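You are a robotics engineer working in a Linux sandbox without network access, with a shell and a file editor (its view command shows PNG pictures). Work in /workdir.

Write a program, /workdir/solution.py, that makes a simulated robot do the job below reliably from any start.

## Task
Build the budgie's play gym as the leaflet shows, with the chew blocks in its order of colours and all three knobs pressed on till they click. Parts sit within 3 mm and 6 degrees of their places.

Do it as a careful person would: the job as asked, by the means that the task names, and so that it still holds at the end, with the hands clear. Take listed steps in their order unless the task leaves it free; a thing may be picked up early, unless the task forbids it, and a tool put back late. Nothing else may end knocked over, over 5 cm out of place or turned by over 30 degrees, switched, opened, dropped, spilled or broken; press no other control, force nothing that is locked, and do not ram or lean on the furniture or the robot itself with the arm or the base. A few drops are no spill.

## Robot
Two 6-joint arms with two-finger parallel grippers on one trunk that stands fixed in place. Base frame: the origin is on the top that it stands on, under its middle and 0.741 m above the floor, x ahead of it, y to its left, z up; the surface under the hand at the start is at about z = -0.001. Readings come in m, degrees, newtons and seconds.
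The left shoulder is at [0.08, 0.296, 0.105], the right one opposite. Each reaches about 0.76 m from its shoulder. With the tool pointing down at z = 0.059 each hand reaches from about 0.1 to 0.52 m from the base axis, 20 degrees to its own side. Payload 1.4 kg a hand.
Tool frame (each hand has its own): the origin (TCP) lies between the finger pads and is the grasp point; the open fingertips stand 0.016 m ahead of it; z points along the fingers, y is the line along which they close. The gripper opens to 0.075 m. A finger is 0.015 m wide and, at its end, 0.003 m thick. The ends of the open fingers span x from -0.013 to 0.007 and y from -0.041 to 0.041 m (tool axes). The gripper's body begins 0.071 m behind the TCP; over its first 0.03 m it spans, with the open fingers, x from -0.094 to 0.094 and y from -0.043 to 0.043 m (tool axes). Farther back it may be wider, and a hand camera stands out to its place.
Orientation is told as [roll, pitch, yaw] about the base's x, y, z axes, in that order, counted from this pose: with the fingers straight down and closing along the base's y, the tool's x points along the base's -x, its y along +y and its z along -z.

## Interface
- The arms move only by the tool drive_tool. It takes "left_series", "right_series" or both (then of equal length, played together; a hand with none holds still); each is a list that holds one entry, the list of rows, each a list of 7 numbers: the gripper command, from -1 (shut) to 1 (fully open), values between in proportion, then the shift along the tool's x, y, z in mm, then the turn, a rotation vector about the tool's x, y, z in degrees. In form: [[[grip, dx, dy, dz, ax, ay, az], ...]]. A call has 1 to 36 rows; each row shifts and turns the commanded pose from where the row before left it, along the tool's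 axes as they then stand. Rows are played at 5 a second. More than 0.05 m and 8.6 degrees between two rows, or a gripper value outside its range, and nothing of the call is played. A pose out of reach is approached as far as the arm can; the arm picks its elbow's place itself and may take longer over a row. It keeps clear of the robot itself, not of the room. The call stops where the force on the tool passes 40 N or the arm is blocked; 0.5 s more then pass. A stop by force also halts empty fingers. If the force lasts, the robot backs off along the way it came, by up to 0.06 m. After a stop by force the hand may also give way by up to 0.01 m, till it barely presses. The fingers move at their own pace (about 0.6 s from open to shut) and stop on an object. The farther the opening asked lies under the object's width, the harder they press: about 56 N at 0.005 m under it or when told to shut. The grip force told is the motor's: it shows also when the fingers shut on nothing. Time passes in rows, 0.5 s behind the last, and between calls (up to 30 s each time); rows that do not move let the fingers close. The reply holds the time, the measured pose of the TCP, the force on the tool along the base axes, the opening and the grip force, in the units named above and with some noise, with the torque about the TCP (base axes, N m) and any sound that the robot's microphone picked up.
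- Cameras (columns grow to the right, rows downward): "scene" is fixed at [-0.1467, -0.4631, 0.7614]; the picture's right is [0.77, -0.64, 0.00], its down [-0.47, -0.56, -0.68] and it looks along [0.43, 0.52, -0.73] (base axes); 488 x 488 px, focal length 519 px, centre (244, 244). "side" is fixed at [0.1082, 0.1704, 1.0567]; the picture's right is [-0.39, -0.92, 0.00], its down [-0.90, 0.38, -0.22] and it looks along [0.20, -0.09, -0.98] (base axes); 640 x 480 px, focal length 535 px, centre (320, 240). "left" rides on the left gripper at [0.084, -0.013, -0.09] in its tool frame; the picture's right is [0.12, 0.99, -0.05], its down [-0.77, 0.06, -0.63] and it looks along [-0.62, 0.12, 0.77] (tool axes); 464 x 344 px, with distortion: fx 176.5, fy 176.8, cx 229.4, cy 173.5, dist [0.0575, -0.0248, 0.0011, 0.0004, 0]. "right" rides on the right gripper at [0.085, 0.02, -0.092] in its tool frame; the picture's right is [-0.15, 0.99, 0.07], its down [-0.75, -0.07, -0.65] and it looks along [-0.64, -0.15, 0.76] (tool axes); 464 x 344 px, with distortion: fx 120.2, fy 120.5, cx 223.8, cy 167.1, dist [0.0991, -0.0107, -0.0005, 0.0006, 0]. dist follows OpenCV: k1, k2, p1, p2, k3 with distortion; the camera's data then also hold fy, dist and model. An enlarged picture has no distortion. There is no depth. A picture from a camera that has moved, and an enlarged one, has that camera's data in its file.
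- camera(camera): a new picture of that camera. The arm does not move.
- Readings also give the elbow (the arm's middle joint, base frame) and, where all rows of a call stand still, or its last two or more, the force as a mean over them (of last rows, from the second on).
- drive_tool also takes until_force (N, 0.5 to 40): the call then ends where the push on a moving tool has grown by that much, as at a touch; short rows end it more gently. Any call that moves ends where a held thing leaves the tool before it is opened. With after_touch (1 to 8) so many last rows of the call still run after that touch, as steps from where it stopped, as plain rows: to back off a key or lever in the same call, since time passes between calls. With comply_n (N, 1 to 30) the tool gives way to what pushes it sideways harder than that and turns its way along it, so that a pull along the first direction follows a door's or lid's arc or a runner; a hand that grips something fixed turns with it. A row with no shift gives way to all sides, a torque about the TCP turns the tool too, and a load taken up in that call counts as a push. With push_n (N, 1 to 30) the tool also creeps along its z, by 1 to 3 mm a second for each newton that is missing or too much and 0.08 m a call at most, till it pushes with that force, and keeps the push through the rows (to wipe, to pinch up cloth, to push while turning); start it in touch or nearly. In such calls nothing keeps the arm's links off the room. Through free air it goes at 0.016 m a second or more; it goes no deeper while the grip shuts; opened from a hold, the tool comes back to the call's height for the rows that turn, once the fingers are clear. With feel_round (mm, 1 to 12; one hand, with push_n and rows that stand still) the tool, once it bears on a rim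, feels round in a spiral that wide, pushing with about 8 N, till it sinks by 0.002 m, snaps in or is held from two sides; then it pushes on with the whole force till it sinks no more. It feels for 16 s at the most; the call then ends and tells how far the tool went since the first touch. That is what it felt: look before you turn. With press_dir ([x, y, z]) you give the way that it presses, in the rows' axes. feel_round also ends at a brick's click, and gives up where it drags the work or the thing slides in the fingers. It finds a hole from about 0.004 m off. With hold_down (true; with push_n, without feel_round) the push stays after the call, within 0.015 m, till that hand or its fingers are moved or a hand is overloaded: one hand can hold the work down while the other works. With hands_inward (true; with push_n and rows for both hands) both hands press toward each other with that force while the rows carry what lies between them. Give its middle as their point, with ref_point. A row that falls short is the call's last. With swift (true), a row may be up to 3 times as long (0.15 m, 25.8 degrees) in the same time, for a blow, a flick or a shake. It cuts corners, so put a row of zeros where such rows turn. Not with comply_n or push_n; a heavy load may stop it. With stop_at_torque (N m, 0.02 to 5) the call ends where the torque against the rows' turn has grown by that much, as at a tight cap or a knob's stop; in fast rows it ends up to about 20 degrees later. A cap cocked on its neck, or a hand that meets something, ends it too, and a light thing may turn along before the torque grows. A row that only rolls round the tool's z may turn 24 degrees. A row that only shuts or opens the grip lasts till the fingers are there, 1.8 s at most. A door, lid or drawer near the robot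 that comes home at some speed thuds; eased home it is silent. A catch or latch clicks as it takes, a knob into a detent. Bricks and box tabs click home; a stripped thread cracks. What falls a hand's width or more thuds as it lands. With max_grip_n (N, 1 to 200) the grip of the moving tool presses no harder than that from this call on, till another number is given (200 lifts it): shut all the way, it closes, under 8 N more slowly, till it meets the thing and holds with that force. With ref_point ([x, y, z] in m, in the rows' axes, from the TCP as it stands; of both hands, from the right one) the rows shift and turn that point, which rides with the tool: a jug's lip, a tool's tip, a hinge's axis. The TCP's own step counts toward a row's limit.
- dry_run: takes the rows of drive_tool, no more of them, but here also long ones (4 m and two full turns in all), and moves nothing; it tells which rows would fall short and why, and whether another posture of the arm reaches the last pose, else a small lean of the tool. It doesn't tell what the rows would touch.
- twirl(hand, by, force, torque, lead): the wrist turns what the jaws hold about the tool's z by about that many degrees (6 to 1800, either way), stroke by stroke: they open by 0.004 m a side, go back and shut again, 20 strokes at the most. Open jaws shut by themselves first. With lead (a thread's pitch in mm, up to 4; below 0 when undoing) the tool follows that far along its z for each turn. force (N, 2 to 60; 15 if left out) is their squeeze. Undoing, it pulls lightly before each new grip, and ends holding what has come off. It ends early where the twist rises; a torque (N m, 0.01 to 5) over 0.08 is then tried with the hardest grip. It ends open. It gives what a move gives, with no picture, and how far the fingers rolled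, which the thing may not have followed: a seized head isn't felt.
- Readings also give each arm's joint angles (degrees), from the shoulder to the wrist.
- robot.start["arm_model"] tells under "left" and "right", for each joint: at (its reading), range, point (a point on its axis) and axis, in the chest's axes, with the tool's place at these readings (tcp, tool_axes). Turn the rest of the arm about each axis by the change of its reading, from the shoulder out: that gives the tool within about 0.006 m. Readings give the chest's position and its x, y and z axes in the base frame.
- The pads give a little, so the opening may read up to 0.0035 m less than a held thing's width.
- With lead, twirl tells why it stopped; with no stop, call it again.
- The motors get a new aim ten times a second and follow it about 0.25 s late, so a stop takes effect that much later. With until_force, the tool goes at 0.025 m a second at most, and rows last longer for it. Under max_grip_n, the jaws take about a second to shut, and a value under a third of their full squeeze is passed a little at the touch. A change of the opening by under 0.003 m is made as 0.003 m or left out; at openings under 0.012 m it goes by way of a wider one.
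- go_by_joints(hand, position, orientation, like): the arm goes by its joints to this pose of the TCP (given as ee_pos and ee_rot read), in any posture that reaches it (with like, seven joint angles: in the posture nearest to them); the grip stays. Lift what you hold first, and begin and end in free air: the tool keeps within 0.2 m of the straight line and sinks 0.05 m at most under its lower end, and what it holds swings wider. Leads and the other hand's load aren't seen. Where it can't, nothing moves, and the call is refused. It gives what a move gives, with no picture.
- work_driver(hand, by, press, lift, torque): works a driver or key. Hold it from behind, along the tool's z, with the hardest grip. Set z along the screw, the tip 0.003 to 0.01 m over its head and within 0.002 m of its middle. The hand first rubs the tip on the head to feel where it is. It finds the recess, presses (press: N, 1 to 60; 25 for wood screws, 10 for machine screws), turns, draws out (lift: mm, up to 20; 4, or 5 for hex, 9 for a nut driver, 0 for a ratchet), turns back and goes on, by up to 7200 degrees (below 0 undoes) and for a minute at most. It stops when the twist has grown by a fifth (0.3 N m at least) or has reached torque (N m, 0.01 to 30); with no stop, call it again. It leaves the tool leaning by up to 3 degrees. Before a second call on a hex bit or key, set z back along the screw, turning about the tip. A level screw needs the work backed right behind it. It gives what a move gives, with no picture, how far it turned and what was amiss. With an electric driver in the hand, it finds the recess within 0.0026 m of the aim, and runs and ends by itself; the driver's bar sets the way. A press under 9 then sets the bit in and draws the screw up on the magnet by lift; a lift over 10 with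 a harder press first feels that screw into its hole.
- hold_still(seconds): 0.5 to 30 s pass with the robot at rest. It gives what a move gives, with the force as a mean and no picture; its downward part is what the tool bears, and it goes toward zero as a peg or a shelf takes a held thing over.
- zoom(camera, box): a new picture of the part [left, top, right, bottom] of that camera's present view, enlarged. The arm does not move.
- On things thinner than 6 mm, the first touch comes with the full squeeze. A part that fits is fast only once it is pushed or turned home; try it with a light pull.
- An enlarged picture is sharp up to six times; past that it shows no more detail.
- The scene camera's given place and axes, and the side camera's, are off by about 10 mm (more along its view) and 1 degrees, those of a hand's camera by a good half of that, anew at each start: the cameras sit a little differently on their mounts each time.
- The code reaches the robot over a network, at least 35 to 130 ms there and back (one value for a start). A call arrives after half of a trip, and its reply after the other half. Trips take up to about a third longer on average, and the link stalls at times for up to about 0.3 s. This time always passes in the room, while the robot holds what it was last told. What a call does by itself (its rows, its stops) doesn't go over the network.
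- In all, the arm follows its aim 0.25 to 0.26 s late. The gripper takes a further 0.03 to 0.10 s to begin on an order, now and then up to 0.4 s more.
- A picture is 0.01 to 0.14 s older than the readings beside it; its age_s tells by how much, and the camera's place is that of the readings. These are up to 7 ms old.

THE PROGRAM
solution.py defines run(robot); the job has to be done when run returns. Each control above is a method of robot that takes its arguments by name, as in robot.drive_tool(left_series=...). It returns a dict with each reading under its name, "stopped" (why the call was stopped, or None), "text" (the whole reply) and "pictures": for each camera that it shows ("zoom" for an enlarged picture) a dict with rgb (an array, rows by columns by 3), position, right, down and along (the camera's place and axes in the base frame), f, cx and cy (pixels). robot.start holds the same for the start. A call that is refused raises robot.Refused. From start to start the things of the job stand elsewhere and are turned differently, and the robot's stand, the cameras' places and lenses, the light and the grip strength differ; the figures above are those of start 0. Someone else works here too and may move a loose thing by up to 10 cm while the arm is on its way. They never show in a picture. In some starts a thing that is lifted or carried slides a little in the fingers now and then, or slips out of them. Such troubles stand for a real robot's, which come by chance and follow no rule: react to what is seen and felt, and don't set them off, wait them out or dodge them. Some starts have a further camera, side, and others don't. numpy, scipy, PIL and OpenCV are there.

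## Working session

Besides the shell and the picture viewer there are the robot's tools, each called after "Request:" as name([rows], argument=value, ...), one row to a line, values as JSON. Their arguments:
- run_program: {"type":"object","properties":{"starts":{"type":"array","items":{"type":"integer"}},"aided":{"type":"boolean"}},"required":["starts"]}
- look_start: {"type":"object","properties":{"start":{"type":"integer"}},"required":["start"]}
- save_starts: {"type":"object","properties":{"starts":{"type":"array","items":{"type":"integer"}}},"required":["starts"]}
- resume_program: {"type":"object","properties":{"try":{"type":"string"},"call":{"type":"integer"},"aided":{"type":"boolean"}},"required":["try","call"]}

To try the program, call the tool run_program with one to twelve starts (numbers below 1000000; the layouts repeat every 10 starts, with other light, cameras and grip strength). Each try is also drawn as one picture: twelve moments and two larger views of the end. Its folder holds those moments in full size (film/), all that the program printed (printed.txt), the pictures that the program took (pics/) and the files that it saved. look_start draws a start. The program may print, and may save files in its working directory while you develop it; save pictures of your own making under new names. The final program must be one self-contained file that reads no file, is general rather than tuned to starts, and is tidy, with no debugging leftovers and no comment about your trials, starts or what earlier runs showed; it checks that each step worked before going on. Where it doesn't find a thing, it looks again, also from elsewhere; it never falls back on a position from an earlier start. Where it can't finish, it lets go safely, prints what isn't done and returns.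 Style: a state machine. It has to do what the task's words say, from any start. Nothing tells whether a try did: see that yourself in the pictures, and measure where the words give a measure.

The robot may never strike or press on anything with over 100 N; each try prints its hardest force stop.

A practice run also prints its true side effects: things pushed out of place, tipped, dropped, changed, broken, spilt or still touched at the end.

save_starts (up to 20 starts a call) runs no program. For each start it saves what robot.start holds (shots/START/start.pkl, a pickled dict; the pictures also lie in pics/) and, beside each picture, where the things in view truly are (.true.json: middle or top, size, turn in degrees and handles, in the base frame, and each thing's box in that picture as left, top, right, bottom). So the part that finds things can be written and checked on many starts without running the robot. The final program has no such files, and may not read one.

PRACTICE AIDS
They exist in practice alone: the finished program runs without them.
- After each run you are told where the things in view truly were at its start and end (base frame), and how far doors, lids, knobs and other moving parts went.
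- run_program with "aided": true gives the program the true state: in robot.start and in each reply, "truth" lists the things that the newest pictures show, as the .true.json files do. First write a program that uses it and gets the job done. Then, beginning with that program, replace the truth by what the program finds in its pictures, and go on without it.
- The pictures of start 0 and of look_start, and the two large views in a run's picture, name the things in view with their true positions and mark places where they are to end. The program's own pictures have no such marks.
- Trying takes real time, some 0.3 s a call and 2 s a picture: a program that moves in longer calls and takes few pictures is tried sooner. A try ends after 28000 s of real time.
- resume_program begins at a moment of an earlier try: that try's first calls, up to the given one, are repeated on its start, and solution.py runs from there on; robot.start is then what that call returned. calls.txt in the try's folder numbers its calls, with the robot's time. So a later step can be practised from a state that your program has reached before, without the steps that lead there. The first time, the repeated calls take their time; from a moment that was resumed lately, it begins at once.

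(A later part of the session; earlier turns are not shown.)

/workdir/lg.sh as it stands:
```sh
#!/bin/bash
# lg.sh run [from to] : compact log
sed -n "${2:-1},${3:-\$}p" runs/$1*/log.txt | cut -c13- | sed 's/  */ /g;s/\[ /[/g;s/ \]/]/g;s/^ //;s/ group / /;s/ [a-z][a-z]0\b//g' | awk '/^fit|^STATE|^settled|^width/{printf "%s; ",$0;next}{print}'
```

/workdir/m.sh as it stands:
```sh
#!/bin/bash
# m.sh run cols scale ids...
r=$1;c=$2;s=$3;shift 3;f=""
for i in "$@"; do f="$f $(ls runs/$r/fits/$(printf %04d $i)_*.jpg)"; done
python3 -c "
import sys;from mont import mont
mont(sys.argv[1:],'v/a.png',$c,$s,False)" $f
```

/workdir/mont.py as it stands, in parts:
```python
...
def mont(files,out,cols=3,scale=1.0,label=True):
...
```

```bash
cd /workdir && ./lg.sh 027 | cut -c1-700
```

```text
STATE CHOOSE ck559; PLACE purple knob left 4.8 
STATE PICK ; MOVED swing post [485. 461. 103.] 0 by 18
MOVED swing post [470. 340. 103.] 0 by 16
fit 1 loose kn94; moved [-1.68 -0.86 -1.6 0.05 0.01 -0.02]
fit 2 loose kn85; moved [0.94 2.59 -1.06 0.06 0.01 0.01]
settled [-0.85 -0.79 0.38 0.13 -0.27 -0.02]; width 19.1 of 20.4; fit 3 hold kn83; hold [1.18 0.01 -0.77 -0.04 -0.11 0.02]
STATE FIT ; fit 4 hold kn91; hold [0.25 -0.03 -0.36 0.02 -0.01 -0.01]
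fit 5 bo95 si61 si73 ru79 bl77 bl87 bl81 bl92 po77 cu95 kn94; seen [2.4 -3.49 32.11 -0.26 -0.23 -0.31] 
fit 6 bo93 si71 si72 ru67 ru85 ru80 bl79 bl90 bl87 bl90 po71 cu97 kn90; seen [0.63 0.31 14.56 -0.86 -0.65 -0.04] 
miss 0.92
fit 7 bo91 si71 si73 ru63 ru85 ru81 bl85 bl88 bl84 bl88 po67 cu97 kn91; seen [-1.64 0.56 13.91 -0.83 -0.26 0.21] 
miss 1.43
fit 8 bo93 si64 si73 ru63 ru86 ru78 bl83 bl90 bl82 bl86 po61 cu96 kn93; seen [-0.32 1.21 13.94 -0.42 -0.63 -0.05] 
miss 0.91
fit 9 bo93 si73 si74 ru65 ru86 ru81 bl82 bl89 bl84 bl87 po76 cu96 kn91; seen [-0.18 0.22 14.27 -0.78 -0.67 -0.] 
miss 0.13
entered [1.32 -0.38 -6.99 1.47 0.72 -0.33]
fit 10 bo90 si69 si74 ru63 ru92 ru80 bl78 bl87 bl84 bl89 cu94 kn92; seen [-0.24 0.62 3.83 1.22 0.48 -0.33] 
pushed 4 [0.58 1.71 3.88 1.36 0.46 -0.25] [0.0, -0.1, 1.0] 
pushed 8 [-0.26 2.66 2.34 1.82 0.69 -0.31] [0.0, -0.2, 6.2] 
pushed 12 [-0.16 3.13 2.09 2.03 0.75 -0.18] [0.2, -0.4, 7.9] 
SOUND ['heard: snap'] {'heard': 'snap'}
pushed 16 [-0.04 3.47 0.86 2.12 0.8 -0.28] [0.5, -0.9, 11.4] 
fit 11 bo91 si67 si75 ru64 ru91 ru80 bl80 bl89 bl86 bl85 cu95 kn89; seen [-0.59 0.94 1.3 1.5 0.83 -0.35] 
fit 12 bo93 si72 si73 ru38 ru78 ru51 bl85 bl87 bl88 bl85 cu96 kn96; sits 0.96 [0.09 0.22 0.69 0.18 -0.11 -0.] 
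STATE CHOOSE ck614; PLACE swing post left 1.8 
STATE PICK ; fit 13 ra94 po87 po88; moved [-0.31 3.47 0.56 -0.03 -0.19 0.18]
fit 14 ra93 po91 po86; moved [-0.17 -1.22 -0.72 -0.23 0.17 -0.15]
settled [1.51 0.25 0.03 0.11 0.34 0.32]; width 17.2 of 18.4; fit 15 hold po85; hold [-0.95 0.09 -0.62 0. -0.4 -0.]
STATE FIT ; fit 16 hold po74; fit 17 hold po75; fit 18 hold po75; fit 19 hold po75; hold [-0.22 -0.02 0.06 -0.03 -0.21 0.02]
fit 20 bo91 si76 ru78 ru76 po89; seen [0.37 3.04 37.75 0.36 0.34 -0.57] T[-1. -0. -0.] 1
fit 21 bo93 si72 ru70 ru76 po82; seen [-0.4 0.92 23.38 -0.03 -0.17 -0.13] T[-0. -1. -1.] 0
miss 1.47
fit 22 bo94 si74 ru68 ru77 po84; seen [-0.81 -0.08 22.82 -0.02 -0.06 -0.3] T[0. -0. -1.] 0
miss 1.21
fit 23 bo90 si77 ru74 ru80 po83; seen [-1.6 -0.44 21.93 -0.06 0.01 0.09] T[-0. -0. -1.] 0
miss 1.87
fit 24 bo94 si76 ru70 ru77 po84; seen [-1.64 -0.47 21.99 -0.17 0.06 0.02] T[-0. -0. -1.] 0
miss 1.92
fit 25 bo93 si73 ru72 ru75 po81; seen [-0.17 -0.76 22.18 -0.21 -0.22 0.05] T[-0. -0. -1.] 0
miss 0.76
entered [-0.42 0.44 -5.62 0.44 0.57 0.02]
down [-1.06 -1.19 0.64 -0.04 0. -0.27]
pushed [-1.48 -0.57 0.32 0.09 0.06 -0.41]
fit 26 bo94 si75 ru73 ru78 po78; seen [-0.26 -0.09 0.77 0.13 -0.23 -0.15] T[-0. -0. -1.] 1
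fit 27 bo93 si63 si77 ru77 ru78 ru83 po72 bl46 cu85; sits 0.72 [-0.01 -0.15 0.17 0.16 -0.05 0.02] T[0. 0. -1.] 0
STATE CHOOSE ck674; PLACE swing post left 1.8 
STATE PICK ; fit 28 ra90 po85; moved [0.38 0.08 1. 0.07 -0.04 0.03]
fit 29 ra92 po86; moved [0.76 0.57 0.23 -0.07 0.3 0.25]
settled [0.43 0.31 -0.49 -0.01 -0.1 -0.22]; width 17.2 of 18.4; fit 30 hold po82; hold [0.34 0.16 0.15 -0.35 0.41 0.29]
STATE FIT ; fit 31 hold po84; hold [0.17 -0.02 -0.14 0.02 -0.14 -0.02]
fit 32 bo91 si58 si74 ru71 ru82 ru72 po77 bl67 bl65 bl65 bl73 cu93 po94; seen [0.12 -0.43 39.9 -0.45 -0.03 0.19] T[0. -0. -1.] 0
fit 33 bo91 si30 si77 ru65 ru81 ru75 po77 bl66 bl63 bl66 bl73 cu93 kn87 po91; seen [-2.2 -1.55 22.79 -0.55 -0.28 -0.35] T[-0. -1. -1.] 1
miss 2.88
fit 34 bo93 si55 si75 ru73 ru80 ru79 po75 bl68 bl70 bl69 bl70 cu93 kn84 po94; seen [0.74 -2.43 24.33 -0.69 -0.89 -0.18] T[-0. -0. -1.] 1
miss 1.78
fit 35 bo91 si36 si80 ru70 ru82 ru79 po77 bl68 bl69 bl63 bl72 cu93 kn87 po91; seen [-0.85 -1.05 23.6 -0.43 -0.73 -0.19] T[0. -0. -0.] 1
miss 1.52
fit 36 bo93 si55 si80 ru74 ru82 ru79 po75 bl68 bl67 bl68 bl68 cu93 kn86 po90; seen [0.78 -0.3 23.45 -0.37 -0.54 -0.17] T[0. -1. -0.] 1
miss 0.30
entered [2.43 -1.24 -0.57 0.18 -0.08 -0.26]
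rocked [1.37 0.11 -7.52 1.06 1.04 -0.76]
down [0.58 -0.68 0.84 0.1 0.22 -0.25]
pushed [0.59 0.3 -0.03 -0.1 -0.14 0.11]
fit 37 bo89 si80 ru68 ru84 ru82 po78 bl61 bl69 bl52 bl91 cu93 kn93 po91; seen [0.11 -0.03 0.35 -0.13 0.18 0.55] T[-0. -1. -0.] 0
fit 38 bo82 si61 si77 ru80 ru84 ru40 po78 po86 bl68 bl73 bl72 bl84 cu94 kn92; sits 0.86 [-0.08 0.04 0.03 -0.02 -0.07 0.03] T[0. -0. -1.] 0
STATE CHOOSE ck726; PLACE beam left 5.0 
STATE PICK ; SETBACK a pose was out of reach
STATE RECOVER ; STATE SURVEY ; STATE CHOOSE ck731; PLACE beam left 5.4 
STATE PICK ; fit 39 loose be91; moved [1.33 0.71 1.74 0.02 0.12 -0.26]
fit 40 loose be85; moved [0.11 -0.17 -1.02 0.05 -0.07 -0.22]
settled [6.51 -5.89 -6.07 1.3 0.89 -1.73]; width 10.6 of 12.2; fit 41 hold be80; fit 42 hold be80; fit 43 hold be86; fit 44 hold be86; hold [-0.3 -0.2 1.22 -0.59 -2.64 0.31]
STATE FIT ; STOPPED stopped in row 6 (left hand): the held thing left the tool; the commanded pose is now the measured one
SETBACK the beam is not where it was
STATE RECOVER ; MOVED top beam [292. 310. 6.] 0 by 1000
STATE SURVEY ; fit 45 identify ma20; fit 46 identify ma20; fit 47 identify ma21; fit 48 identify ma24; fit 49 identify ma25; fit 50 identify ma25; fit 51 identify ma22; fit 52 identify ma25; fit 53 identify ma25; fit 54 identify ma23; fit 55 identify ma22; fit 56 identify ma26; fit 57 identify ma85; fit 58 identify ma82; fit 59 identify ma82; fit 60 identify ma50; fit 61 identify ma45; fit 62 identify ma84; STATE CHOOSE ck749; PLACE beam left 2.5 
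STATE PICK ; fit 63 loose be86; moved [-1.08 0.41 -0.07 0.05 0.03 -0.3]
fit 64 loose be86; moved [-0.34 0.41 -0.5 0.13 0.04 0.17]
settled [0.47 -1.54 -4.03 0.04 0.19 -0.11]; width 10.6 of 12.2; fit 65 hold be87; hold [0.12 -0.12 1.65 -0.23 -0.21 0.33]
STATE FIT ; fit 66 hold be79; fit 67 hold be80; fit 68 hold be78; fit 69 hold be79; hold [0.03 0.02 -0.17 -0.01 -0.1 -0.09]
fit 70 bo86 si74 si71 ru80 ru83 ru74 po71 po78 bl63 bl56 bl62 bl36 cu94 be87; seen [-2.37 -3.02 37.37 -0.78 1.56 -0.93] T[-1. 0. -1.] 2
fit 71 bo88 si71 si74 ru80 ru82 ru68 po71 po78 bl57 bl60 bl33 cu94 be87; seen [0.62 0.11 30.48 -0.57 -1.2 -0.03] T[-1. -0. -1.] 1
miss 3.19
fit 72 bo85 si69 si75 ru79 ru81 ru58 po60 po75 bl56 bl63 cu94 be86; seen [-0.25 0.05 27.24 -0.83 -1.35 0.14] T[-1. -1. 0.] 1
miss 1.47
fit 73 bo86 si72 si74 ru79 ru82 ru56 po63 po64 bl58 bl65 cu95 be85; seen [1.04 -1.03 26.83 -0.58 -0.87 -0.42] T[-0. -1. -0.] 1
miss 2.96
fit 74 bo85 si74 si73 ru81 ru80 ru59 po71 po70 bl61 bl64 cu94 be86; seen [-0.09 0.41 25.84 -0.31 -0.41 -0.08] T[-0. -1. -0.] 0
miss 0.85
entered [2.18 -1.35 -7.09 0.88 1.07 -0.03]
down [2.4 -1.13 1.37 -0.06 -0.16 -0.09]
pushed [1.13 -0.5 -0.22 -0.13 -0.19 -0.24]
fit 75 bo85 si74 si77 ru79 ru83 ru70 po79 po73 bl55 cu94 be86; seen [0.14 -0.44 0.09 0.12 0.08 -0.02] T[-0. 0. -0.] 0
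fit 76 bo84 si77 si75 ru78 ru82 ru58 po73 po77 bl65 bl56 bl59 bl60 be90 cu94 kn71; sits 0.90 [-0.05 -0.33 0.17 0.57 -0.14 0.01] T[0. 1. -1.] 0
STATE CHOOSE ck802; PLACE red knob left 3.3 
STATE PICK ; fit 77 loose kn95; moved [0.28 0.37 -0.38 0.02 0.01 0.02]
fit 78 loose kn91; moved [1.09 1.48 -0.17 0.05 0.03 0.]
settled [-0.43 -0.46 0.93 -0.05 -0.42 0.05]; width 23.4 of 24.5; fit 79 hold kn89; hold [-0.38 0.08 -1.17 -0.02 0.19 0.01]
STATE FIT ; fit 80 hold kn87; hold [0.23 -0.04 -0.37 0. 0.16 0.]
fit 81 bo88 si80 ru74 ru79 ru67 po77 po69 bl66 bl61 bl68 bl52 be83 cu94 kn91; seen [-0.18 -0.43 28.91 -0.02 0.26 -0.17] 
fit 82 bo83 si79 ru76 ru81 ru84 po85 po44 bl58 bl68 be81 cu94 kn91; seen [-0.21 1.11 15.29 -0.17 -0.93 -0.08] 
miss 1.04
fit 83 bo80 si78 ru77 ru80 ru83 po84 po46 bl57 bl62 be84 cu94 kn92; seen [-0.25 0.68 15.2 -0.49 -0.42 0.4] 
miss 0.90
fit 84 bo81 si78 ru73 ru82 ru82 po84 po58 bl65 bl59 bl60 be84 cu93 kn91; seen [-0.69 0.48 14.72 -0.68 -0.61 -0.1] 
miss 0.37
entered [0.22 0.11 -7.44 0.35 1.02 -0.08]
fit 85 bo77 si81 ru76 ru82 ru80 po83 bl39 bl65 be88 cu91 kn91; seen [-0.5 0.14 2.57 0.38 0.96 0.05] 
pushed 4 [-2.64 2.21 0.76 0.87 1.62 0.07] [1.4, -1.3, 4.9] 
pushed 8 [-3.16 2.24 0.09 0.99 1.8 -0.07] [1.8, -1.9, 8.4] 
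pushed 12 [-3.07 1.96 -0.82 1.15 1.78 -0.05] [1.2, -0.6, 10.4] 
pushed 16 [-4.53 2.65 -1.88 1.47 2.25 -0.08] [1.0, 0.6, 13.1] 
SOUND ['heard: snap'] {'heard': 'snap'}
pushed 20 [-4.36 2.48 -3.75 1.66 2.42 -0.07] [2.2, -0.5, 18.8] 
fit 86 bo85 si79 ru76 ru80 ru83 po80 bl55 be91 cu93 kn84; seen [-0.21 -0.02 -0.12 0.55 0.8 0.03] 
fit 87 bo86 si80 ru76 ru81 ru84 po84 po82 kn94 bl62 bl63 bl71 bl64 be86 cu94; sits 0.94 [-0.01 -0.02 -0.04 -0. 0.08 -0.] 
STATE CHOOSE ck849; PLACE red knob left 5.8 
STATE PICK ; fit 88 loose kn92; moved [-1.51 1.97 -1.26 0.11 0.04 0.03]
fit 89 loose kn77; moved [0.16 -0.11 0.07 0.09 0.01 -0.01]
settled [-0.28 1.37 0.49 -0.34 0.09 0.36]; width 23.4 of 24.5; fit 90 hold kn90; hold [0.22 0. -0.75 0.08 0.1 -0.08]
STATE FIT ; fit 91 hold kn89; hold [0.01 -0.01 -0.09 0.01 0.29 -0.01]
fit 92 bo92 si48 ru25 ru33 po85 po79 kn72 bl68 bl66 bl69 bl80 be82 cu94 kn78 kn87; seen [-1.82 0.16 30.84 0.24 0.07 0.05] 
fit 93 bo91 si54 ru58 ru77 ru50 po80 po88 kn65 bl66 bl62 bl65 bl78 be81 cu93 kn60 kn90; seen [-1.45 0.8 13.81 -0.45 -0.66 0.14] 
miss 0.48
entered [1.69 -1.01 -7.08 0.72 0.66 0.19]
fit 94 bo92 si57 ru19 ru81 ru45 po82 po91 kn65 be75 kn86; seen [1.02 -0.59 3.02 0.54 0.52 0.16] 
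pushed 4 [-0.47 2.34 0.92 1.3 0.93 0.18] [1.1, -1.0, 5.6] 
pushed 8 [-0.84 2.92 0.48 1.67 0.91 0.07] [0.0, -0.5, 5.4] 
pushed 12 [-0.58 4.36 -0.82 2.15 1.05 0.25] [-0.8, -0.9, 10.5] 
pushed 16 [-1.37 5.49 -3.41 2.65 1.43 0.08] [1.7, -1.4, 15.5] 
SOUND ['heard: snap'] {'heard': 'snap'}
pushed 20 [-2.16 6. -7.15 3.15 1.69 -0.01] [1.5, -1.5, 17.2] 
fit 95 bo88 si47 si62 ru39 ru82 ru49 po81 po89 kn73 be77 kn87; seen [0.13 -0. 0.12 1.07 1.09 0.22] 
fit 96 bo88 si53 si65 ru40 ru81 ru44 po71 po92 kn69 kn92 bl67 bl72 bl64 bl80 be84 cu93 kn63; sits 0.92 [-0.05 0.09 0.09 -0.06 0.01 0.01] 
STATE CHOOSE ck883; PLACE swing right 11.2 stopover
STATE PICK ; fit 97 loose sw84; moved [0.75 2.8 -0.41 0.34 -0.28 0.48]
fit 98 loose sw79; moved [-0.56 -0.5 -0.27 0.18 -0.2 0.02]
settled [1.04 4.67 -0.72 -0.86 -0.03 0.25]; width 12.9 of 14.3; fit 99 hold sw81; hold [0.01 0.4 -0.39 2.08 -0.13 -0.06]
STATE SET_DOWN ; fit 100 hold sw71; fit 101 hold sw72; fit 102 hold sw71; fit 103 hold sw71; hold [-0.02 0.13 0.06 0.58 0.62 0.]
STATE CHOOSE ck901; PLACE swing left 6.0 
STATE PICK ; fit 104 loose sw78; moved [-3.31 -0.78 0.2 -0.27 -0.05 0.17]
fit 105 loose sw75; moved [2.07 1.45 0.08 -0.23 0.14 0.14]
settled [2.99 -0.82 -1.5 -0.04 0.06 0.34]; width 12.9 of 14.3; fit 106 hold sw49; fit 107 hold sw77; fit 108 hold sw77; fit 109 hold sw77; hold [-2.91 0.11 0.76 0.68 -0.03 -0.27]
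STATE FIT ; fit 110 hold sw60; fit 111 hold sw56; fit 112 hold sw56; fit 113 hold sw54; hold [-0.01 -0.09 0.36 -0.83 0.41 0.23]
fit 114 bo80 si67 si78 ru68 ru80 ru73 po76 po76 kn85 kn80 bl54 bl54 bl55 bl71 be83 cu93 kn64 sw73; seen [-3.23 33.03 -0.17 19.79 1.95 0.33] T[0. -1. -1.] 50
fit 115 bo79 si67 si78 ru66 ru80 ru74 po72 po78 kn87 kn79 bl53 bl57 bl58 bl71 be82 cu93 kn61 sw75; seen [-2.37 32.93 -0.02 19.98 1.87 0.29] T[-0. -0. -1.] 50
stage [6] [0.91 -0.19 3.44 0.06 0.14 0.32]
fit 116 bo89 si61 si70 ru67 ru89 ru81 po71 po74 kn91 kn83 bl67 bl37 bl66 bl71 be84 kn64 sw77; seen [0.72 -4.66 15.03 19.99 1.65 -0.53] T[-0. -1. -1.] 50
stage [5, 4] [-0.31 0.05 -1.08 0.05 0.01 -0.54]
fit 117 bo91 si77 si69 ru74 ru87 ru73 po63 po73 kn93 kn88 bl55 bl63 bl67 bl74 be85 cu77 kn51 sw73; seen [-0.46 7.05 29.4 20.45 2.14 -0.22] T[-0. -0. -1.] 51
stage [3] [0.54 -2.3 -3.76 0.52 0.4 -0.19]
fit 118 bo84 si50 si19 ru58 ru48 ru77 po22 po40 kn16 bl29 bl38 bl39 bl59 be50 cu89 sw72; seen [0.3 19.48 24.01 18.61 1.5 0.18] T[-0. -0. -1.] 49
stage [2] [2.15 -1.34 4.06 -1.3 -0.32 0.1]
MOVED top beam [352. 112. 189.] 2 by 14
fit 119 bo84 si70 si71 ru81 ru89 ru74 po24 po66 kn10 kn29 bl52 bl23 bl36 bl61 be39 cu91 sw65; fit 120 hold sw65; fit 121 hold sw66; fit 122 hold sw65; fit 123 hold sw65; hold [-0.01 0.02 0.01 0.12 -0.07 -0.02]
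seen [1.08 -4.06 7.27 -1.06 -0.41 -0.26] T[-0. 1. 0.] 29
stage [1, 0] [0.36 -2.69 8.08 -1.06 -0.41 -0.26]
MOVED yellow swing [352. 101. 147.] 1 by 25
fit 124 bo79 si71 si79 ru75 ru80 ru80 po81 po73 kn87 kn28 bl65 bl59 bl59 bl75 be83 cu94 kn59 sw49; sits 0.49 [2.38 0.41 2.65 1.58 0.11 0.33] T[-2. -0. 0.] 0
fit 125 bo88 si72 si73 ru81 ru82 ru81 po81 po80 kn92 kn94 bl75 bl78 bl84 bl74 be84 cu93 kn58 sw55; sits 0.55 [3.02 -0.53 1.29 -0.16 -0.45 -0.1] T[-1. -1. 1.] 0
fit 126 bo85 si65 si73 ru77 ru83 ru71 po85 po83 kn90 kn94 bl67 bl82 bl82 bl92 be83 cu97 kn83 sw51; sits 0.51 [4.02 1.1 1.72 1.86 0.09 -0.38] T[-0. -0. 1.] 0
SETBACK the swing is not where it was
STATE RECOVER ; STATE SURVEY ; fit 127 identify ma28; fit 128 identify ma8; fit 129 identify; fit 130 identify ma8; fit 131 identify ma62; fit 132 identify; fit 133 identify ma62; fit 134 identify ma19; fit 135 identify; fit 136 identify ma1; fit 137 identify ma69; fit 138 identify; fit 139 identify ma6; fit 140 identify ma23; fit 141 identify ma33; fit 142 identify ma30; fit 143 identify; fit 144 identify ma44; fit 145 identify ma19; fit 146 identify ma22; fit 147 identify ma4; fit 148 identify ma19; fit 149 identify ma21; fit 150 identify ma4; fit 151 identify ma27; fit 152 identify ma26; fit 153 identify; fit 154 identify ma25; fit 155 identify ma20; fit 156 identify; fit 157 identify ma3
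STATE RECOVER ; STATE SURVEY ; fit 187 identify ma64; fit 188 identify ma19; fit 189 identify; fit 190 identify ma1; fit 191 identify ma69; fit 192 identify; fit 193 identify ma33; fit 194 identify ma15; fit 195 identify ma30; fit 196 identify ma19; fit 197 identify ma60; fit 198 identify; fit 199 identify ma16; fit 200 identify ma17; fit 201 identify ma5; fit 202 identify ma10; fit 203 identify ma17; fit 204 identify ma11; fit 205 identify; fit 206 identify ma14; fit 207 identify ma3; fit 208 identify ma5; fit 209 identify; fit 210 identify ma3; fit 211 identify ma30; fit 212 identify ma29; fit 213 identify ma3; fit 214 identify ma31; fit 215 identify ma40; fit 216 identify ma6; fit 217 ide
STATE RECOVER ; STATE SURVEY ; fit 259 identify ma67; fit 260 identify ma12; fit 261 identify; fit 262 identify ma12; fit 263 identify ma69; fit 264 identify; fit 265 identify ma64; fit 266 identify ma8; fit 267 identify; fit 268 identify ma19; fit 269 identify ma67; fit 270 identify; fit 271 identify ma36; fit 272 identify ma31; fit 273 identify ma8; fit 274 identify ma30; fit 275 identify ma25; fit 276 identify ma8; fit 277 identify ma23; fit 278 identify ma33; fit 279 identify; fit 280 identify ma32; fit 281 identify ma8; fit 282 identify; fit 283 identify ma24; fit 284 identify ma23; fit 285 identify ma2; fit 286 identify ma22; fit 287 identify ma23; fit 288 identify ma2; fit 289 identif
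STATE RECOVER ; STATE SURVEY ; fit 343 identify ma30; fit 344 identify ma9; fit 345 identify; fit 346 identify ma18; fit 347 identify ma33; fit 348 identify ma2; fit 349 identify ma24; fit 350 identify ma23; fit 351 identify ma10; fit 352 identify ma22; fit 353 identify ma26; fit 354 identify ma12; fit 355 identify ma23; fit 356 identify ma25; fit 357 identify ma5; fit 358 identify ma31; fit 359 identify ma21; fit 360 identify ma15; fit 361 identify ma25; fit 362 identify ma47; fit 363 identify ma12; fit 364 identify ma46; fit 365 identify ma31; fit 366 identify ma12; fit 367 identify ma18; fit 368 identify ma34; fit 369 identify ma10; fit 370 identify ma25; fit 371 identify ma14; fit 372 id
STATE RECOVER ; STATE SURVEY ; fit 403 identify; fit 404 identify ma1; fit 405 identify; fit 406 identify ma2; fit 407 identify; fit 408 identify ma1; fit 409 identify; fit 410 identify ma13; fit 411 identify; fit 412 identify ma11; fit 413 identify; fit 414 identify; fit 415 identify ma23; fit 416 identify ma21; fit 417 identify ma13; fit 418 identify ma14; fit 419 identify ma20; fit 420 identify ma12; fit 421 identify ma25; fit 422 identify; fit 423 identify ma12; fit 424 identify ma9; fit 425 identify; fit 426 identify ma8; fit 427 identify ma19; fit 428 identify ma21; fit 429 identify ma3; fit 430 identify ma20; fit 431 identify ma20; fit 432 identify ma3; fit 433 identify ma24; fit 434 
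STATE RECOVER ; STATE SURVEY ; fit 475 identify ma36; fit 476 identify ma15; fit 477 identify ma41; fit 478 identify ma14; fit 479 identify ma27; fit 480 identify ma25; fit 481 identify ma7; fit 482 identify ma24; fit 483 identify ma26; fit 484 identify ma21; fit 485 identify ma11; fit 486 identify ma12; fit 487 identify ma21; fit 488 identify ma23; fit 489 identify ma4; fit 490 identify ma21; fit 491 identify ma20; fit 492 identify ma4; fit 493 identify ma20; fit 494 identify ma26; fit 495 identify ma12; fit 496 identify ma19; fit 497 identify ma21; fit 498 identify ma13; fit 499 identify ma25; fit 500 identify ma32; fit 501 identify ma2; fit 502 identify ma24; fit 503 identify ma27; fit 50
STATE RECOVER ; STATE SURVEY ; fit 535 identify ma33; fit 536 identify ma7; fit 537 identify; fit 538 identify ma1; fit 539 identify ma67; fit 540 identify; fit 541 identify ma6; fit 542 identify ma1; fit 543 identify ma32; fit 544 identify ma1; fit 545 identify ma15; fit 546 identify ma15; fit 547 identify ma9; fit 548 identify ma20; fit 549 identify ma26; fit 550 identify ma35; fit 551 identify ma57; fit 552 identify; fit 553 identify ma13; fit 554 identify ma28; fit 555 identify; fit 556 identify ma26; fit 557 identify ma19; fit 558 identify ma3; fit 559 identify ma21; fit 560 identify ma24; fit 561 identify; fit 562 identify ma19; fit 563 identify ma22; fit 564 identify; fit 565 identify
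STATE RECOVER ; STATE SURVEY ; fit 619 identify ma64; fit 620 identify ma4; fit 621 identify; fit 622 identify ma2; fit 623 identify ma67; fit 624 identify; fit 625 identify ma66; fit 626 identify ma24; fit 627 identify; fit 628 identify ma8; fit 629 identify ma63; fit 630 identify; fit 631 identify ma20; fit 632 identify ma25; fit 633 identify ma23; fit 634 identify ma8; fit 635 identify ma12; fit 636 identify ma30; fit 637 identify ma19; fit 638 identify ma24; fit 639 identify; fit 640 identify ma23; fit 641 identify ma17; fit 642 identify; fit 643 identify ma15; fit 644 identify ma20; fit 645 identify ma17; fit 646 identify ma17; fit 647 identify ma16; fit 648 identify ma18; fit 649 ident
STATE GIVE_UP ; 
```

```bash
cd /workdir && cat src/i_plan.py && grep -n "def swing_pieces" -A16 src/b_shapes.py && grep -n "def beam_pieces" -A10 src/b_shapes.py && ls runs/027_start140/fits | grep "^011[4-9]\|^012[0-6]"
```

```text
# ---------------------------------------------------------------- the leaflet's steps

KNOB_PUSH = 28


@dataclass
class Berth:
    """Where a part is taken from or put. Each way lists the part's poses from there out into free air."""
    ways: np.ndarray
    costs: np.ndarray = 0.0
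    push: float = 0.0


def lifts(poses, *rises):
    return np.stack([shifted(poses, rise * Z) for rise in rises], 1)


@dataclass(eq=False)
class Place:
    """A place in the finished gym, in nominal millimetres on the board. A part first meets its hosts when it is
    `depth` over it; each host comes with the point on it that the place lies over."""
    name: str
    at: tuple
    depth: float
    hosts: list = field(default_factory=list)
    colour: str = None
    under: object = None
    part: Thing = None

    @property
    def supports(self):
        return [host for host, _ in self.hosts] + [self.under] * bool(self.under)

    def takes(self, part):
        return part.name == self.name and self.colour in (None, part.colour)


def leaflet_places(colours):
    """All places, in the order of the leaflet's steps."""
    sides = [Place("ladder side", (*slot, 18), 12) for slot in SLOTS]
    rungs = [Place("rung", (SLOTS[0][0] + x, np.mean(SLOTS, 0)[1], 11.5 + top), 11, [(side, (x, 0, top)) for side in sides]) for x, top in NOTCHES]
    chew_post, cup = Place("chew post", (*CHEW_HOLE, POST_FOOT), BOARD_TOP - POST_FOOT), Place("cup", (*CUP_HOLE, 18), 12)
    blocks = [Place("block", (*CHEW_HOLE, 53 + 18 * i), 82.5 - 18 * i, [(chew_post, (0, 0, 116))], colour) for i, colour in enumerate(colours)]
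    purple_knob = Place("purple knob", (*CHEW_HOLE, 116), 10.5, blocks[0].hosts)
    for under, place in zip(blocks, [*blocks[1:], purple_knob]):
        place.under = under
    posts = [Place("swing post", (*hole, POST_FOOT), BOARD_TOP - POST_FOOT) for hole in POST_HOLES]
    beam = Place("beam", (*np.mean(POST_HOLES, 0), 186), 22, [(post, (0, 0, 190)) for post in posts])
    red_knobs = [Place("red knob", (*post.at[:2], 192), 10, [(post, (0, 0, 190))], under=beam) for post in posts]
    swing = Place("swing", (*beam.at[:2], 184 - HOOK_HEIGHT), 0, [(beam, (0, 0, 0))])
    return [*sides, *rungs, chew_post, cup, *blocks, purple_knob, *posts, beam, *red_knobs, swing]


def goal_of(world, place):
    """The pose that a part has in its place, following the hosts as they stand."""
    T = world.on(world.board, *place.at) @ (spin(X, np.pi / 2) if place.name == "rung" else UPRIGHT)
    if place.hosts:
        points = np.array([world.on(host.part, *point)[:3, 3] for host, point in place.hosts])
        feet = np.array([world.on(world.board, *host.at)[:3, 3] for host, _ in place.hosts])
        T[:3, :3] = spin(Z, np.cross(unit(feet[-1] - feet[0]), unit(points[-1] - points[0]))[2])[:3, :3] @ T[:3, :3]
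        T[:2, 3] = points[:, :2].mean(0)
    return T


def hooking_berth(goal, scale):
    """The ways to hang the swing: held out to one side, its hooks go round the beam, then it is let down."""
    to_hooks = pose((HOOK_HEIGHT + 2) * scale * MM * Z)
    round_the_beam = ((0, 2), (0, 19), (21, 19), (21, 2), (12, -22))
    angles = [(side * first, side * last) for side in (1, -1) for first in (50, 58, 66, 76) for last in (10, 20, 30, 40, 50)]
    ways = [[goal @ to_hooks @ spin(X, -angle * DEG) @ pose(np.r_[0, shift] * scale * MM) @ inverse(to_hooks)
             for angle, shift in ((last, (0, 0)), ((first + last) / 2, (0, 2)), *((first, shift) for shift in round_the_beam))]
            for first, last in angles]
    return Berth(np.array(ways), np.array([(last / 18) ** 2 for _, last in angles]))


# ---------------------------------------------------------------- planning grips

STANDOFF = 0.03
PICK_SLACK, RELEASE_SLACK = 0.014, 0.008


@dataclass
class Plan:
    cost: float
    arm: Arm = None
    part: Thing = None
    grip: Grip = None
    hold: np.ndarray = None
    stopover: np.ndarray = None


class Planner:
    def __init__(self, world):
        self.world = world

    def rise(self, part, T):
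        """How far a part must be lifted from a pose to come free of what it stands in or is threaded on."""
        rises = np.arange(0.03, 0.12, 0.01)
        points = apply(T, part.shape.skin) + (rises[:, None, None] - 0.008) * Z
        return rises[np.argmax(clearance(points, self.world.obstacles([part])).min(1) > 2 * MM)]

    def berth_at(self, part, T):
        return Berth(lifts(T @ part.kind.symmetries, 0, self.rise(part, T)))

    def berth_in(self, place, part):
        goal, depth = goal_of(self.world, place), place.depth * self.world.scale * MM
        if place.name == "swing":
            return hooking_berth(goal, self.world.scale)
        ways = lifts(goal @ part.kind.symmetries, 0, depth, depth + 0.02)
        return Berth(ways, push=KNOB_PUSH * ("knob" in place.name))

    def rate(self, arm, part, berth, holds, widths, slack):
        """What it costs to move the part along each of the berth's ways (columns) with each hold (rows)."""
        tools = (berth.ways.swapaxes(0, 1)[:, :, None] @ inverse(holds)).reshape(berth.ways.shape[1], -1, 4, 4)
        placed, widths = np.repeat(berth.ways[:, 0], len(holds), 0), np.tile(widths, len(berth.ways))
        q = joints_for(arm.hand, np.array([tools[0] @ pose(-STANDOFF * Z), *tools]))
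        costs, live = np.full(len(widths), np.inf), np.flatnonzero((joint_room(q).min(0) > -3 * DEG) & (tools[0, :, 2, 2] < 0.1))
        if len(live):
            q, widths, obstacles = q[:, live], widths[live], self.world.obstacles([part])
            pressing = q[1] + leaning_on(arm.hand, q[1], tools[0, live, :3, 3], -berth.push * Z)
            room = arm.room(np.array([*q, pressing])).min(0) / DEG
            openings = widths + slack * (np.arange(len(q)) < 2)[:, None]
            gaps, heights = self.world.gaps(arm, q.reshape(-1, 6), openings.ravel(), obstacles)
            centres, radii, _ = arm.balls(q[1], widths + 2 * PICK_SLACK)
            gap = np.min([*gaps.reshape(len(q), -1), *heights.reshape(len(q), -1) + 5 * MM,
                          (part.shape.distance(apply(inverse(placed[live]), centres)) - radii).min(1)], 0)
            sight = apply(tools[0, live], np.outer(np.linspace(0.25, 0.85, 5), arm.mount[:3, 3]))
            blind = np.interp(clearance(sight, obstacles).min(1), (0, 10 * MM), (4, 0))
            strain = 0.8 * q[1, :, 4] ** 2 + 0.15 * q[1, :, 5] ** 2 + np.exp((30 - q[1, :, 2] / DEG) / 20) + 3 * np.exp(-np.abs(room) / 6)
            costs[live] = np.where((room > 1) & (gap > 0.5 * MM), blind + strain + 6 * np.exp(-np.abs(gap) / (3 * MM)), np.inf)
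        return costs.reshape(len(berth.ways), -1).T + berth.costs

    def table(self, part, berth, slack):
        """For each arm, the cost of each grip on each of the berth's ways."""
        holds, widths = inverse(np.array([grip.T for grip in part.kind.grips])), np.array([grip.width for grip in part.kind.grips])
        return np.array([self.rate(arm, part, berth, holds, widths, slack) for arm in self.world.arms.values()])

    def plan(self, part, berth, shun):
        """The cheapest way to get a part to its berth: at once, or by way of a free place on the table.
        Chance adds up to `shun` to each grip's cost, so that a grip that failed isn't tried over and over."""
        start = self.berth_at(part, part.T)
        own = np.array([grip.cost for grip in part.kind.grips])
        picks = self.table(part, start, PICK_SLACK) + own[:, None]
        picks += CHANCE.uniform(0, shun, picks.shape[:2])[..., None] + CHANCE.uniform(0, shun, picks.shape)
        puts = self.table(part, berth, RELEASE_SLACK).min(2)

        def best(onward, stopover=None):
            total = picks + onward[..., None]
            a, g, k = np.unravel_index(total.argmin(), total.shape)
            grip = part.kind.grips[g]
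            return Plan(total[a, g, k], self.world.arms[HANDS[a]], part, grip, inverse(start.ways[k, 0] @ grip.T) @ part.T, stopover)

        plans = [best(puts)]
        if plans[0].cost > 6 + (puts + own).min() and np.isfinite(picks).any():
            for T in self.free_places(part):
                there = self.table(part, self.berth_at(part, T), PICK_SLACK).min(2)
                plans.append(best(there + 3 + min((there + own + puts).min(), 40 - 10 * T[2, :3] @ berth.ways[0, 0, 2, :3]), T))
                if len(plans) > 12 and min(plan.cost for plan in plans) < 6 + len(plans) / 3:
                    break
        return min(plans, key=lambda plan: plan.cost)

    def free_places(self, part, count=60):
        """Poses in which the part could lie on the table, well clear of everything."""
        spots = np.c_[CHANCE.uniform(0.12, 0.52, 3000), CHANCE.normal(0, 0.16, 3000), np.full(3000, self.world.rig.table)]
        poses = nudges(np.c_[spots, np.outer(CHANCE.uniform(-np.pi, np.pi, 3000), Z)])
        rests = [T for T in part.kind.rests if T[2, 2] > -0.5]
        poses = poses @ np.array(rests)[np.maximum(CHANCE.integers(-1, len(rests), 3000), 0)]
        points = apply(poses, part.shape.skin[::1 + len(part.shape.skin) // 30])
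        return poses[clearance(points, self.world.obstacles([part])).min(1) > 0.025][:count]
207:def swing_pieces():
208-    bar = turned_piece([(0, -45), (6, -45), (7, -44), (7, 44), (6, 45), (0, 45)], [(1, 4)])
209-    hook = [(HOOK_RADIUS * np.cos(a), HOOK_HEIGHT + HOOK_RADIUS * np.sin(a)) for a in np.linspace(0, np.pi, 5)]
210-    path = [(0, 7), (0, 43), (HOOK_RADIUS, 63), *hook, (-HOOK_RADIUS, HOOK_HEIGHT - 5)]
211-    return [moved(bar, spin(Y, np.pi / 2))] + [
212-        rod_piece((x, *a), (x, *b), WIRE_RADIUS) for x in (-WIRE_SPAN, WIRE_SPAN) for a, b in zip(path, path[1:])]
213-
214-
215-# ---------------------------------------------------------------- the robot's own shapes, in millimetres
216-
217-FINGER = np.array([(16, -5, 7, -0.15, 3), (-10.9, -28.6, 7, 0.75, 7.7), (-28, -45, 7, 1.93, 14.8), (-48, -97, 7, 3.1, 23.2)])
218-FINGERS = {side: Shape(loft_pieces(FINGER * [1, 1, 1, side, side])) for side in (1, -1)}
219-SLIDES = {side: Shape([box_piece((-97, 8), sorted((3 * side, 28 * side)), (-75, -48))]) for side in (1, -1)}
220-PALM = Shape([box_piece((-97, 8), (-43, 43), (-82, -58)), rod_piece((-44, 0, -200), (-44, 0, -82), 33)])
221-CAMERA = Shape([box_piece((-14, 14), (-14, 14), (-28, -2))])
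222-LIMBS = [Shape([box_piece((-38, 38), (-38, 38), (-35, length + 35))]) for length in (264, 252, 74)]
223-WRIST_MOTOR = Shape([rod_piece((0, 0, 0), (0, 0, 85), 32)])
194:def beam_pieces():
195-    return pierced_pieces(70, 24, 12) + pierced_pieces(-70, 24, 12) + [rod_piece((-58, 0, 0), (58, 0, 0), 6)]
196-
197-
198-def cup_pieces():
199-    return [turned_piece([(0, 0), (20.7, 0), (22, 1.3), (22, 34), (18.7, 34), (18.7, 3)], [(1, 3)])]
200-
201-
202-def knob_pieces(radius, height):
203-    dome = [(radius, 0.77 * height), (0.81 * radius, 0.93 * height), (0.4 * radius, height), (0, height)]
204-    return [turned_piece([(0, 0), (radius - 0.3, 0), (radius, 0.3)] + dome, [(1, 5)]), moved(hole_rim(0, 0, 0, 5.2, 0.8), spin(X, np.pi))]
0114_0.jpg
0114_1.jpg
0114_2.jpg
0115_0.jpg
0115_1.jpg
0115_2.jpg
0116_0.jpg
0116_1.jpg
0116_2.jpg
0117_0.jpg
0117_1.jpg
0117_2.jpg
0118_0.jpg
0118_1.jpg
0118_2.jpg
0119_0.jpg
0119_1.jpg
0119_2.jpg
0120_0.jpg
0120_1.jpg
0120_2.jpg
0121_0.jpg
0121_1.jpg
0121_2.jpg
0122_0.jpg
0122_1.jpg
0122_2.jpg
0123_0.jpg
0123_1.jpg
0123_2.jpg
0124_0.jpg
0124_1.jpg
0124_2.jpg
0125_0.jpg
0125_1.jpg
0125_2.jpg
0126_0.jpg
0126_1.jpg
0126_2.jpg
```

```bash
cd /workdir && ./m.sh 027_start140 3 1.2 124 125 126 && python3 -c "
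import cv2;print(cv2.imread('v/a.png').shape)"
```

```text
(1758, 1758, 3)
```

View /workdir/v/a.png

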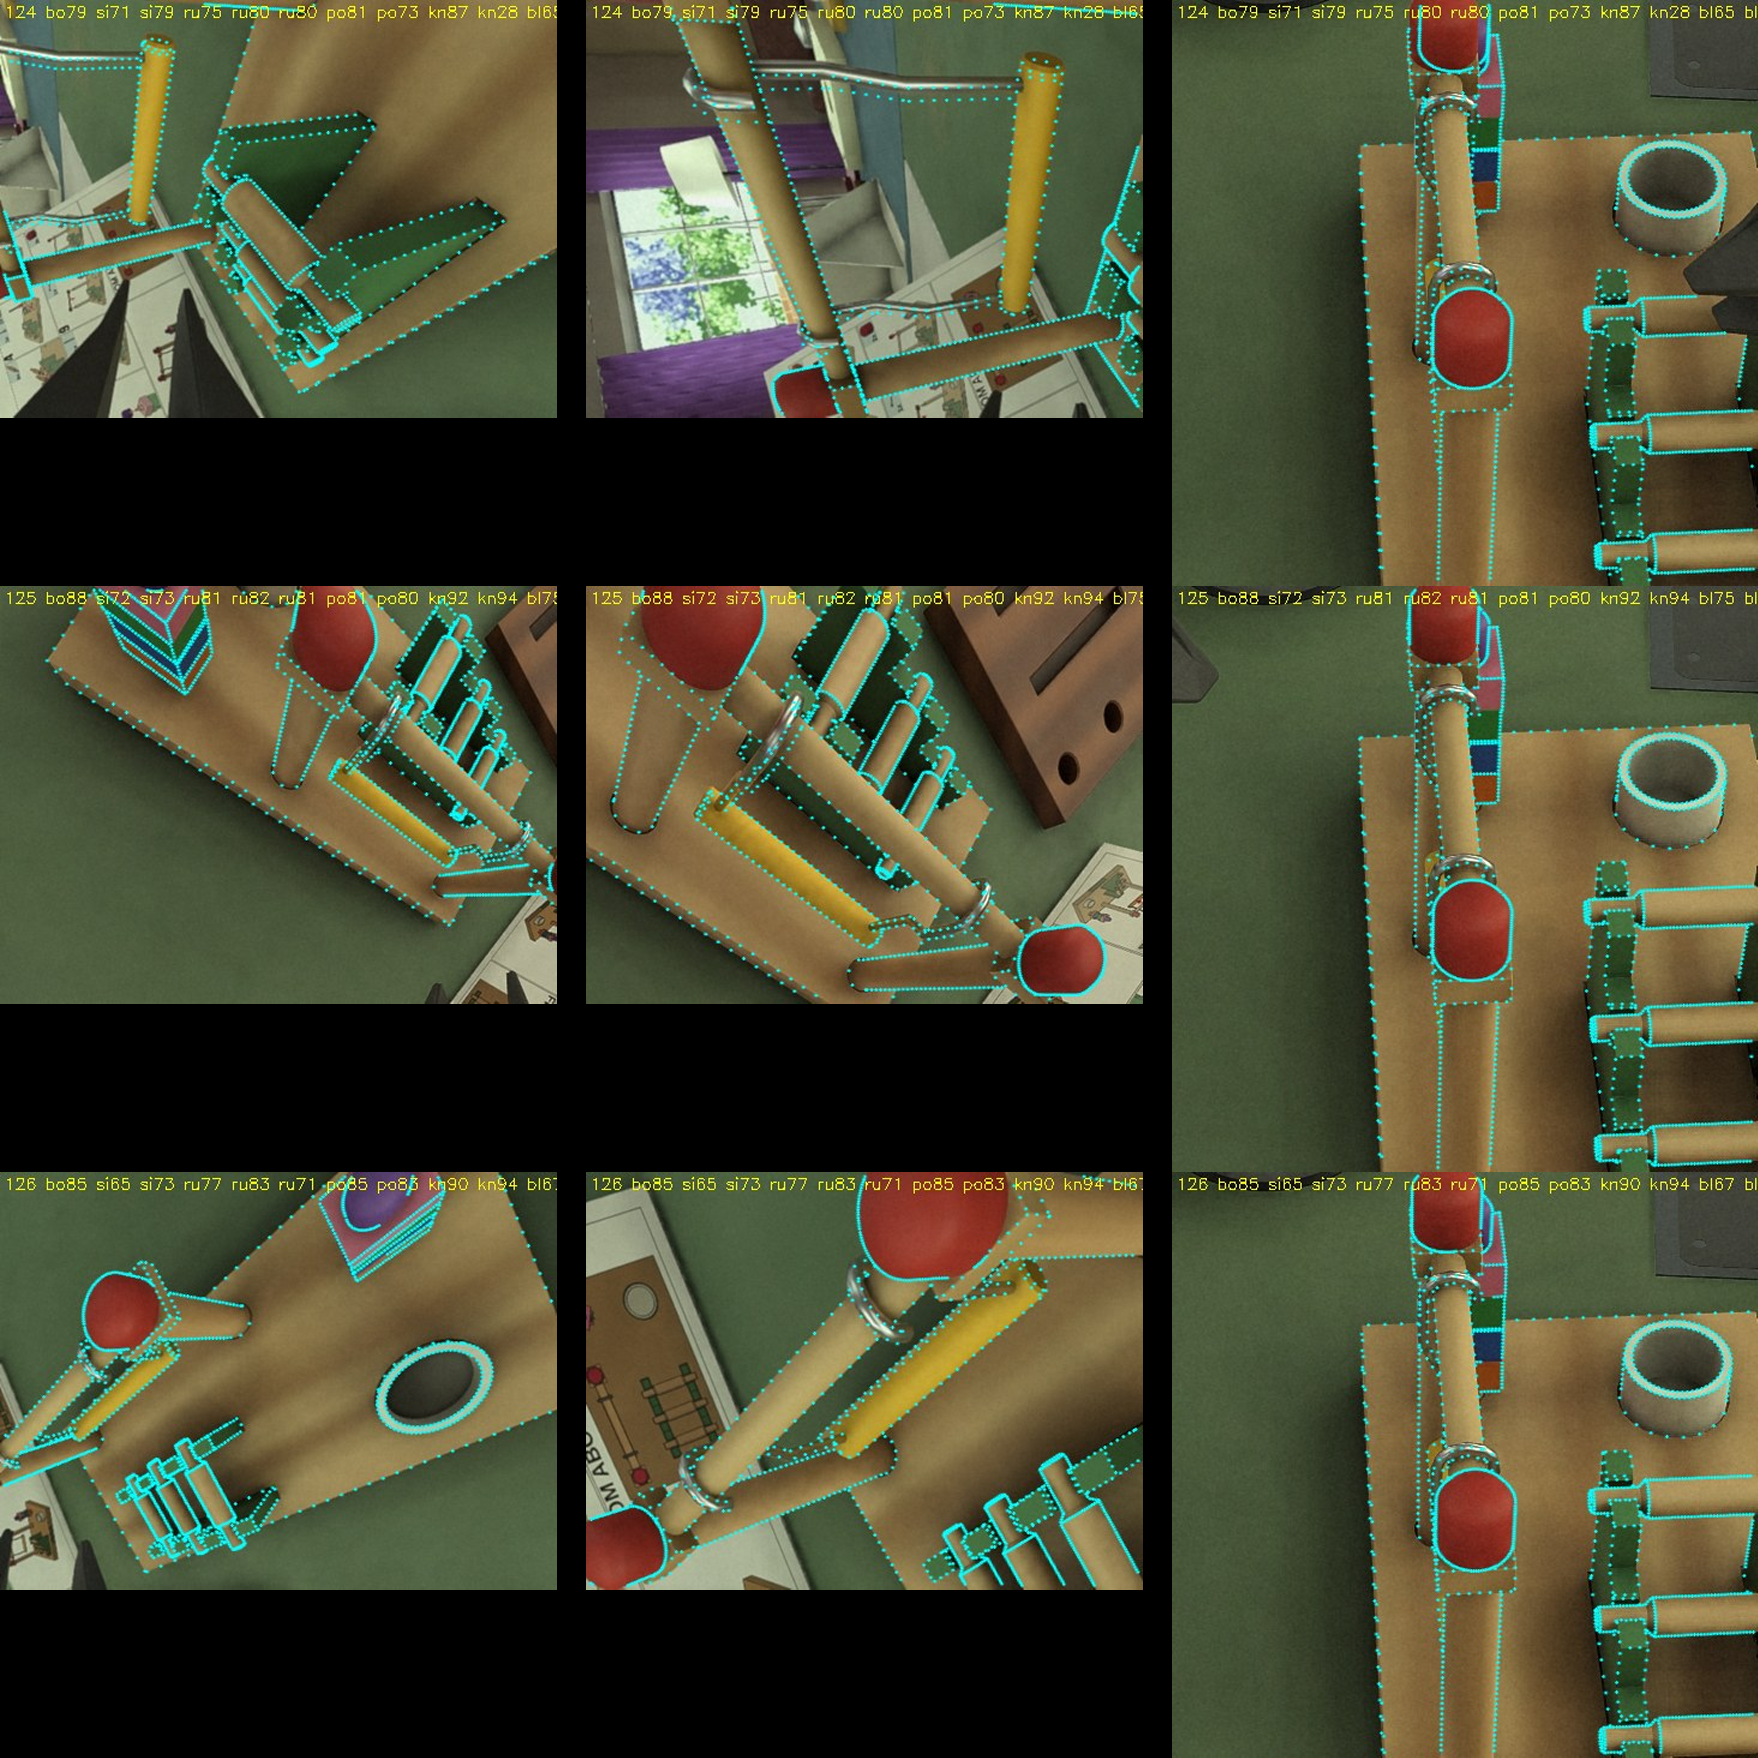

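```bash
cd /workdir && cat mont.py; python3 -c "
from mont import mont
d='runs/027_start140/fits/'
mont([d+x for x in ('0116_1.jpg','0117_1.jpg','0118_1.jpg','0116_2.jpg','0117_2.jpg','0118_2.jpg')],'v/a.png',3,1.1,False)"; grep -n "HOOK_\|WIRE_" src/b_shapes.py | head -3
```

```text
import sys,cv2,numpy as np
def mont(files,out,cols=3,scale=1.0,label=True):
    ims=[cv2.imread(f) if isinstance(f,str) else f for f in files]
    ims=[cv2.resize(i,None,fx=scale,fy=scale,interpolation=cv2.INTER_CUBIC if scale>1 else cv2.INTER_AREA) for i in ims]
    h=max(i.shape[0] for i in ims);w=max(i.shape[1] for i in ims)
    rows=(len(ims)+cols-1)//cols
    M=np.zeros((rows*h,cols*w,3),np.uint8)
    for k,i in enumerate(ims):
        r,c=divmod(k,cols)
        M[r*h:r*h+i.shape[0],c*w:c*w+i.shape[1]]=i
        if label and isinstance(files[k],str): cv2.putText(M,files[k][-34:],(c*w+3,r*h+12),0,0.42,(0,255,255),1)
    cv2.imwrite(out,M)
if __name__=='__main__':
    mont(sys.argv[4:],sys.argv[1],int(sys.argv[2]),float(sys.argv[3]))
126:HOOK_HEIGHT, HOOK_RADIUS, WIRE_RADIUS, WIRE_SPAN = 86, 9.4, 1.4, 39
209:    hook = [(HOOK_RADIUS * np.cos(a), HOOK_HEIGHT + HOOK_RADIUS * np.sin(a)) for a in np.linspace(0, np.pi, 5)]
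210:    path = [(0, 7), (0, 43), (HOOK_RADIUS, 63), *hook, (-HOOK_RADIUS, HOOK_HEIGHT - 5)]
```

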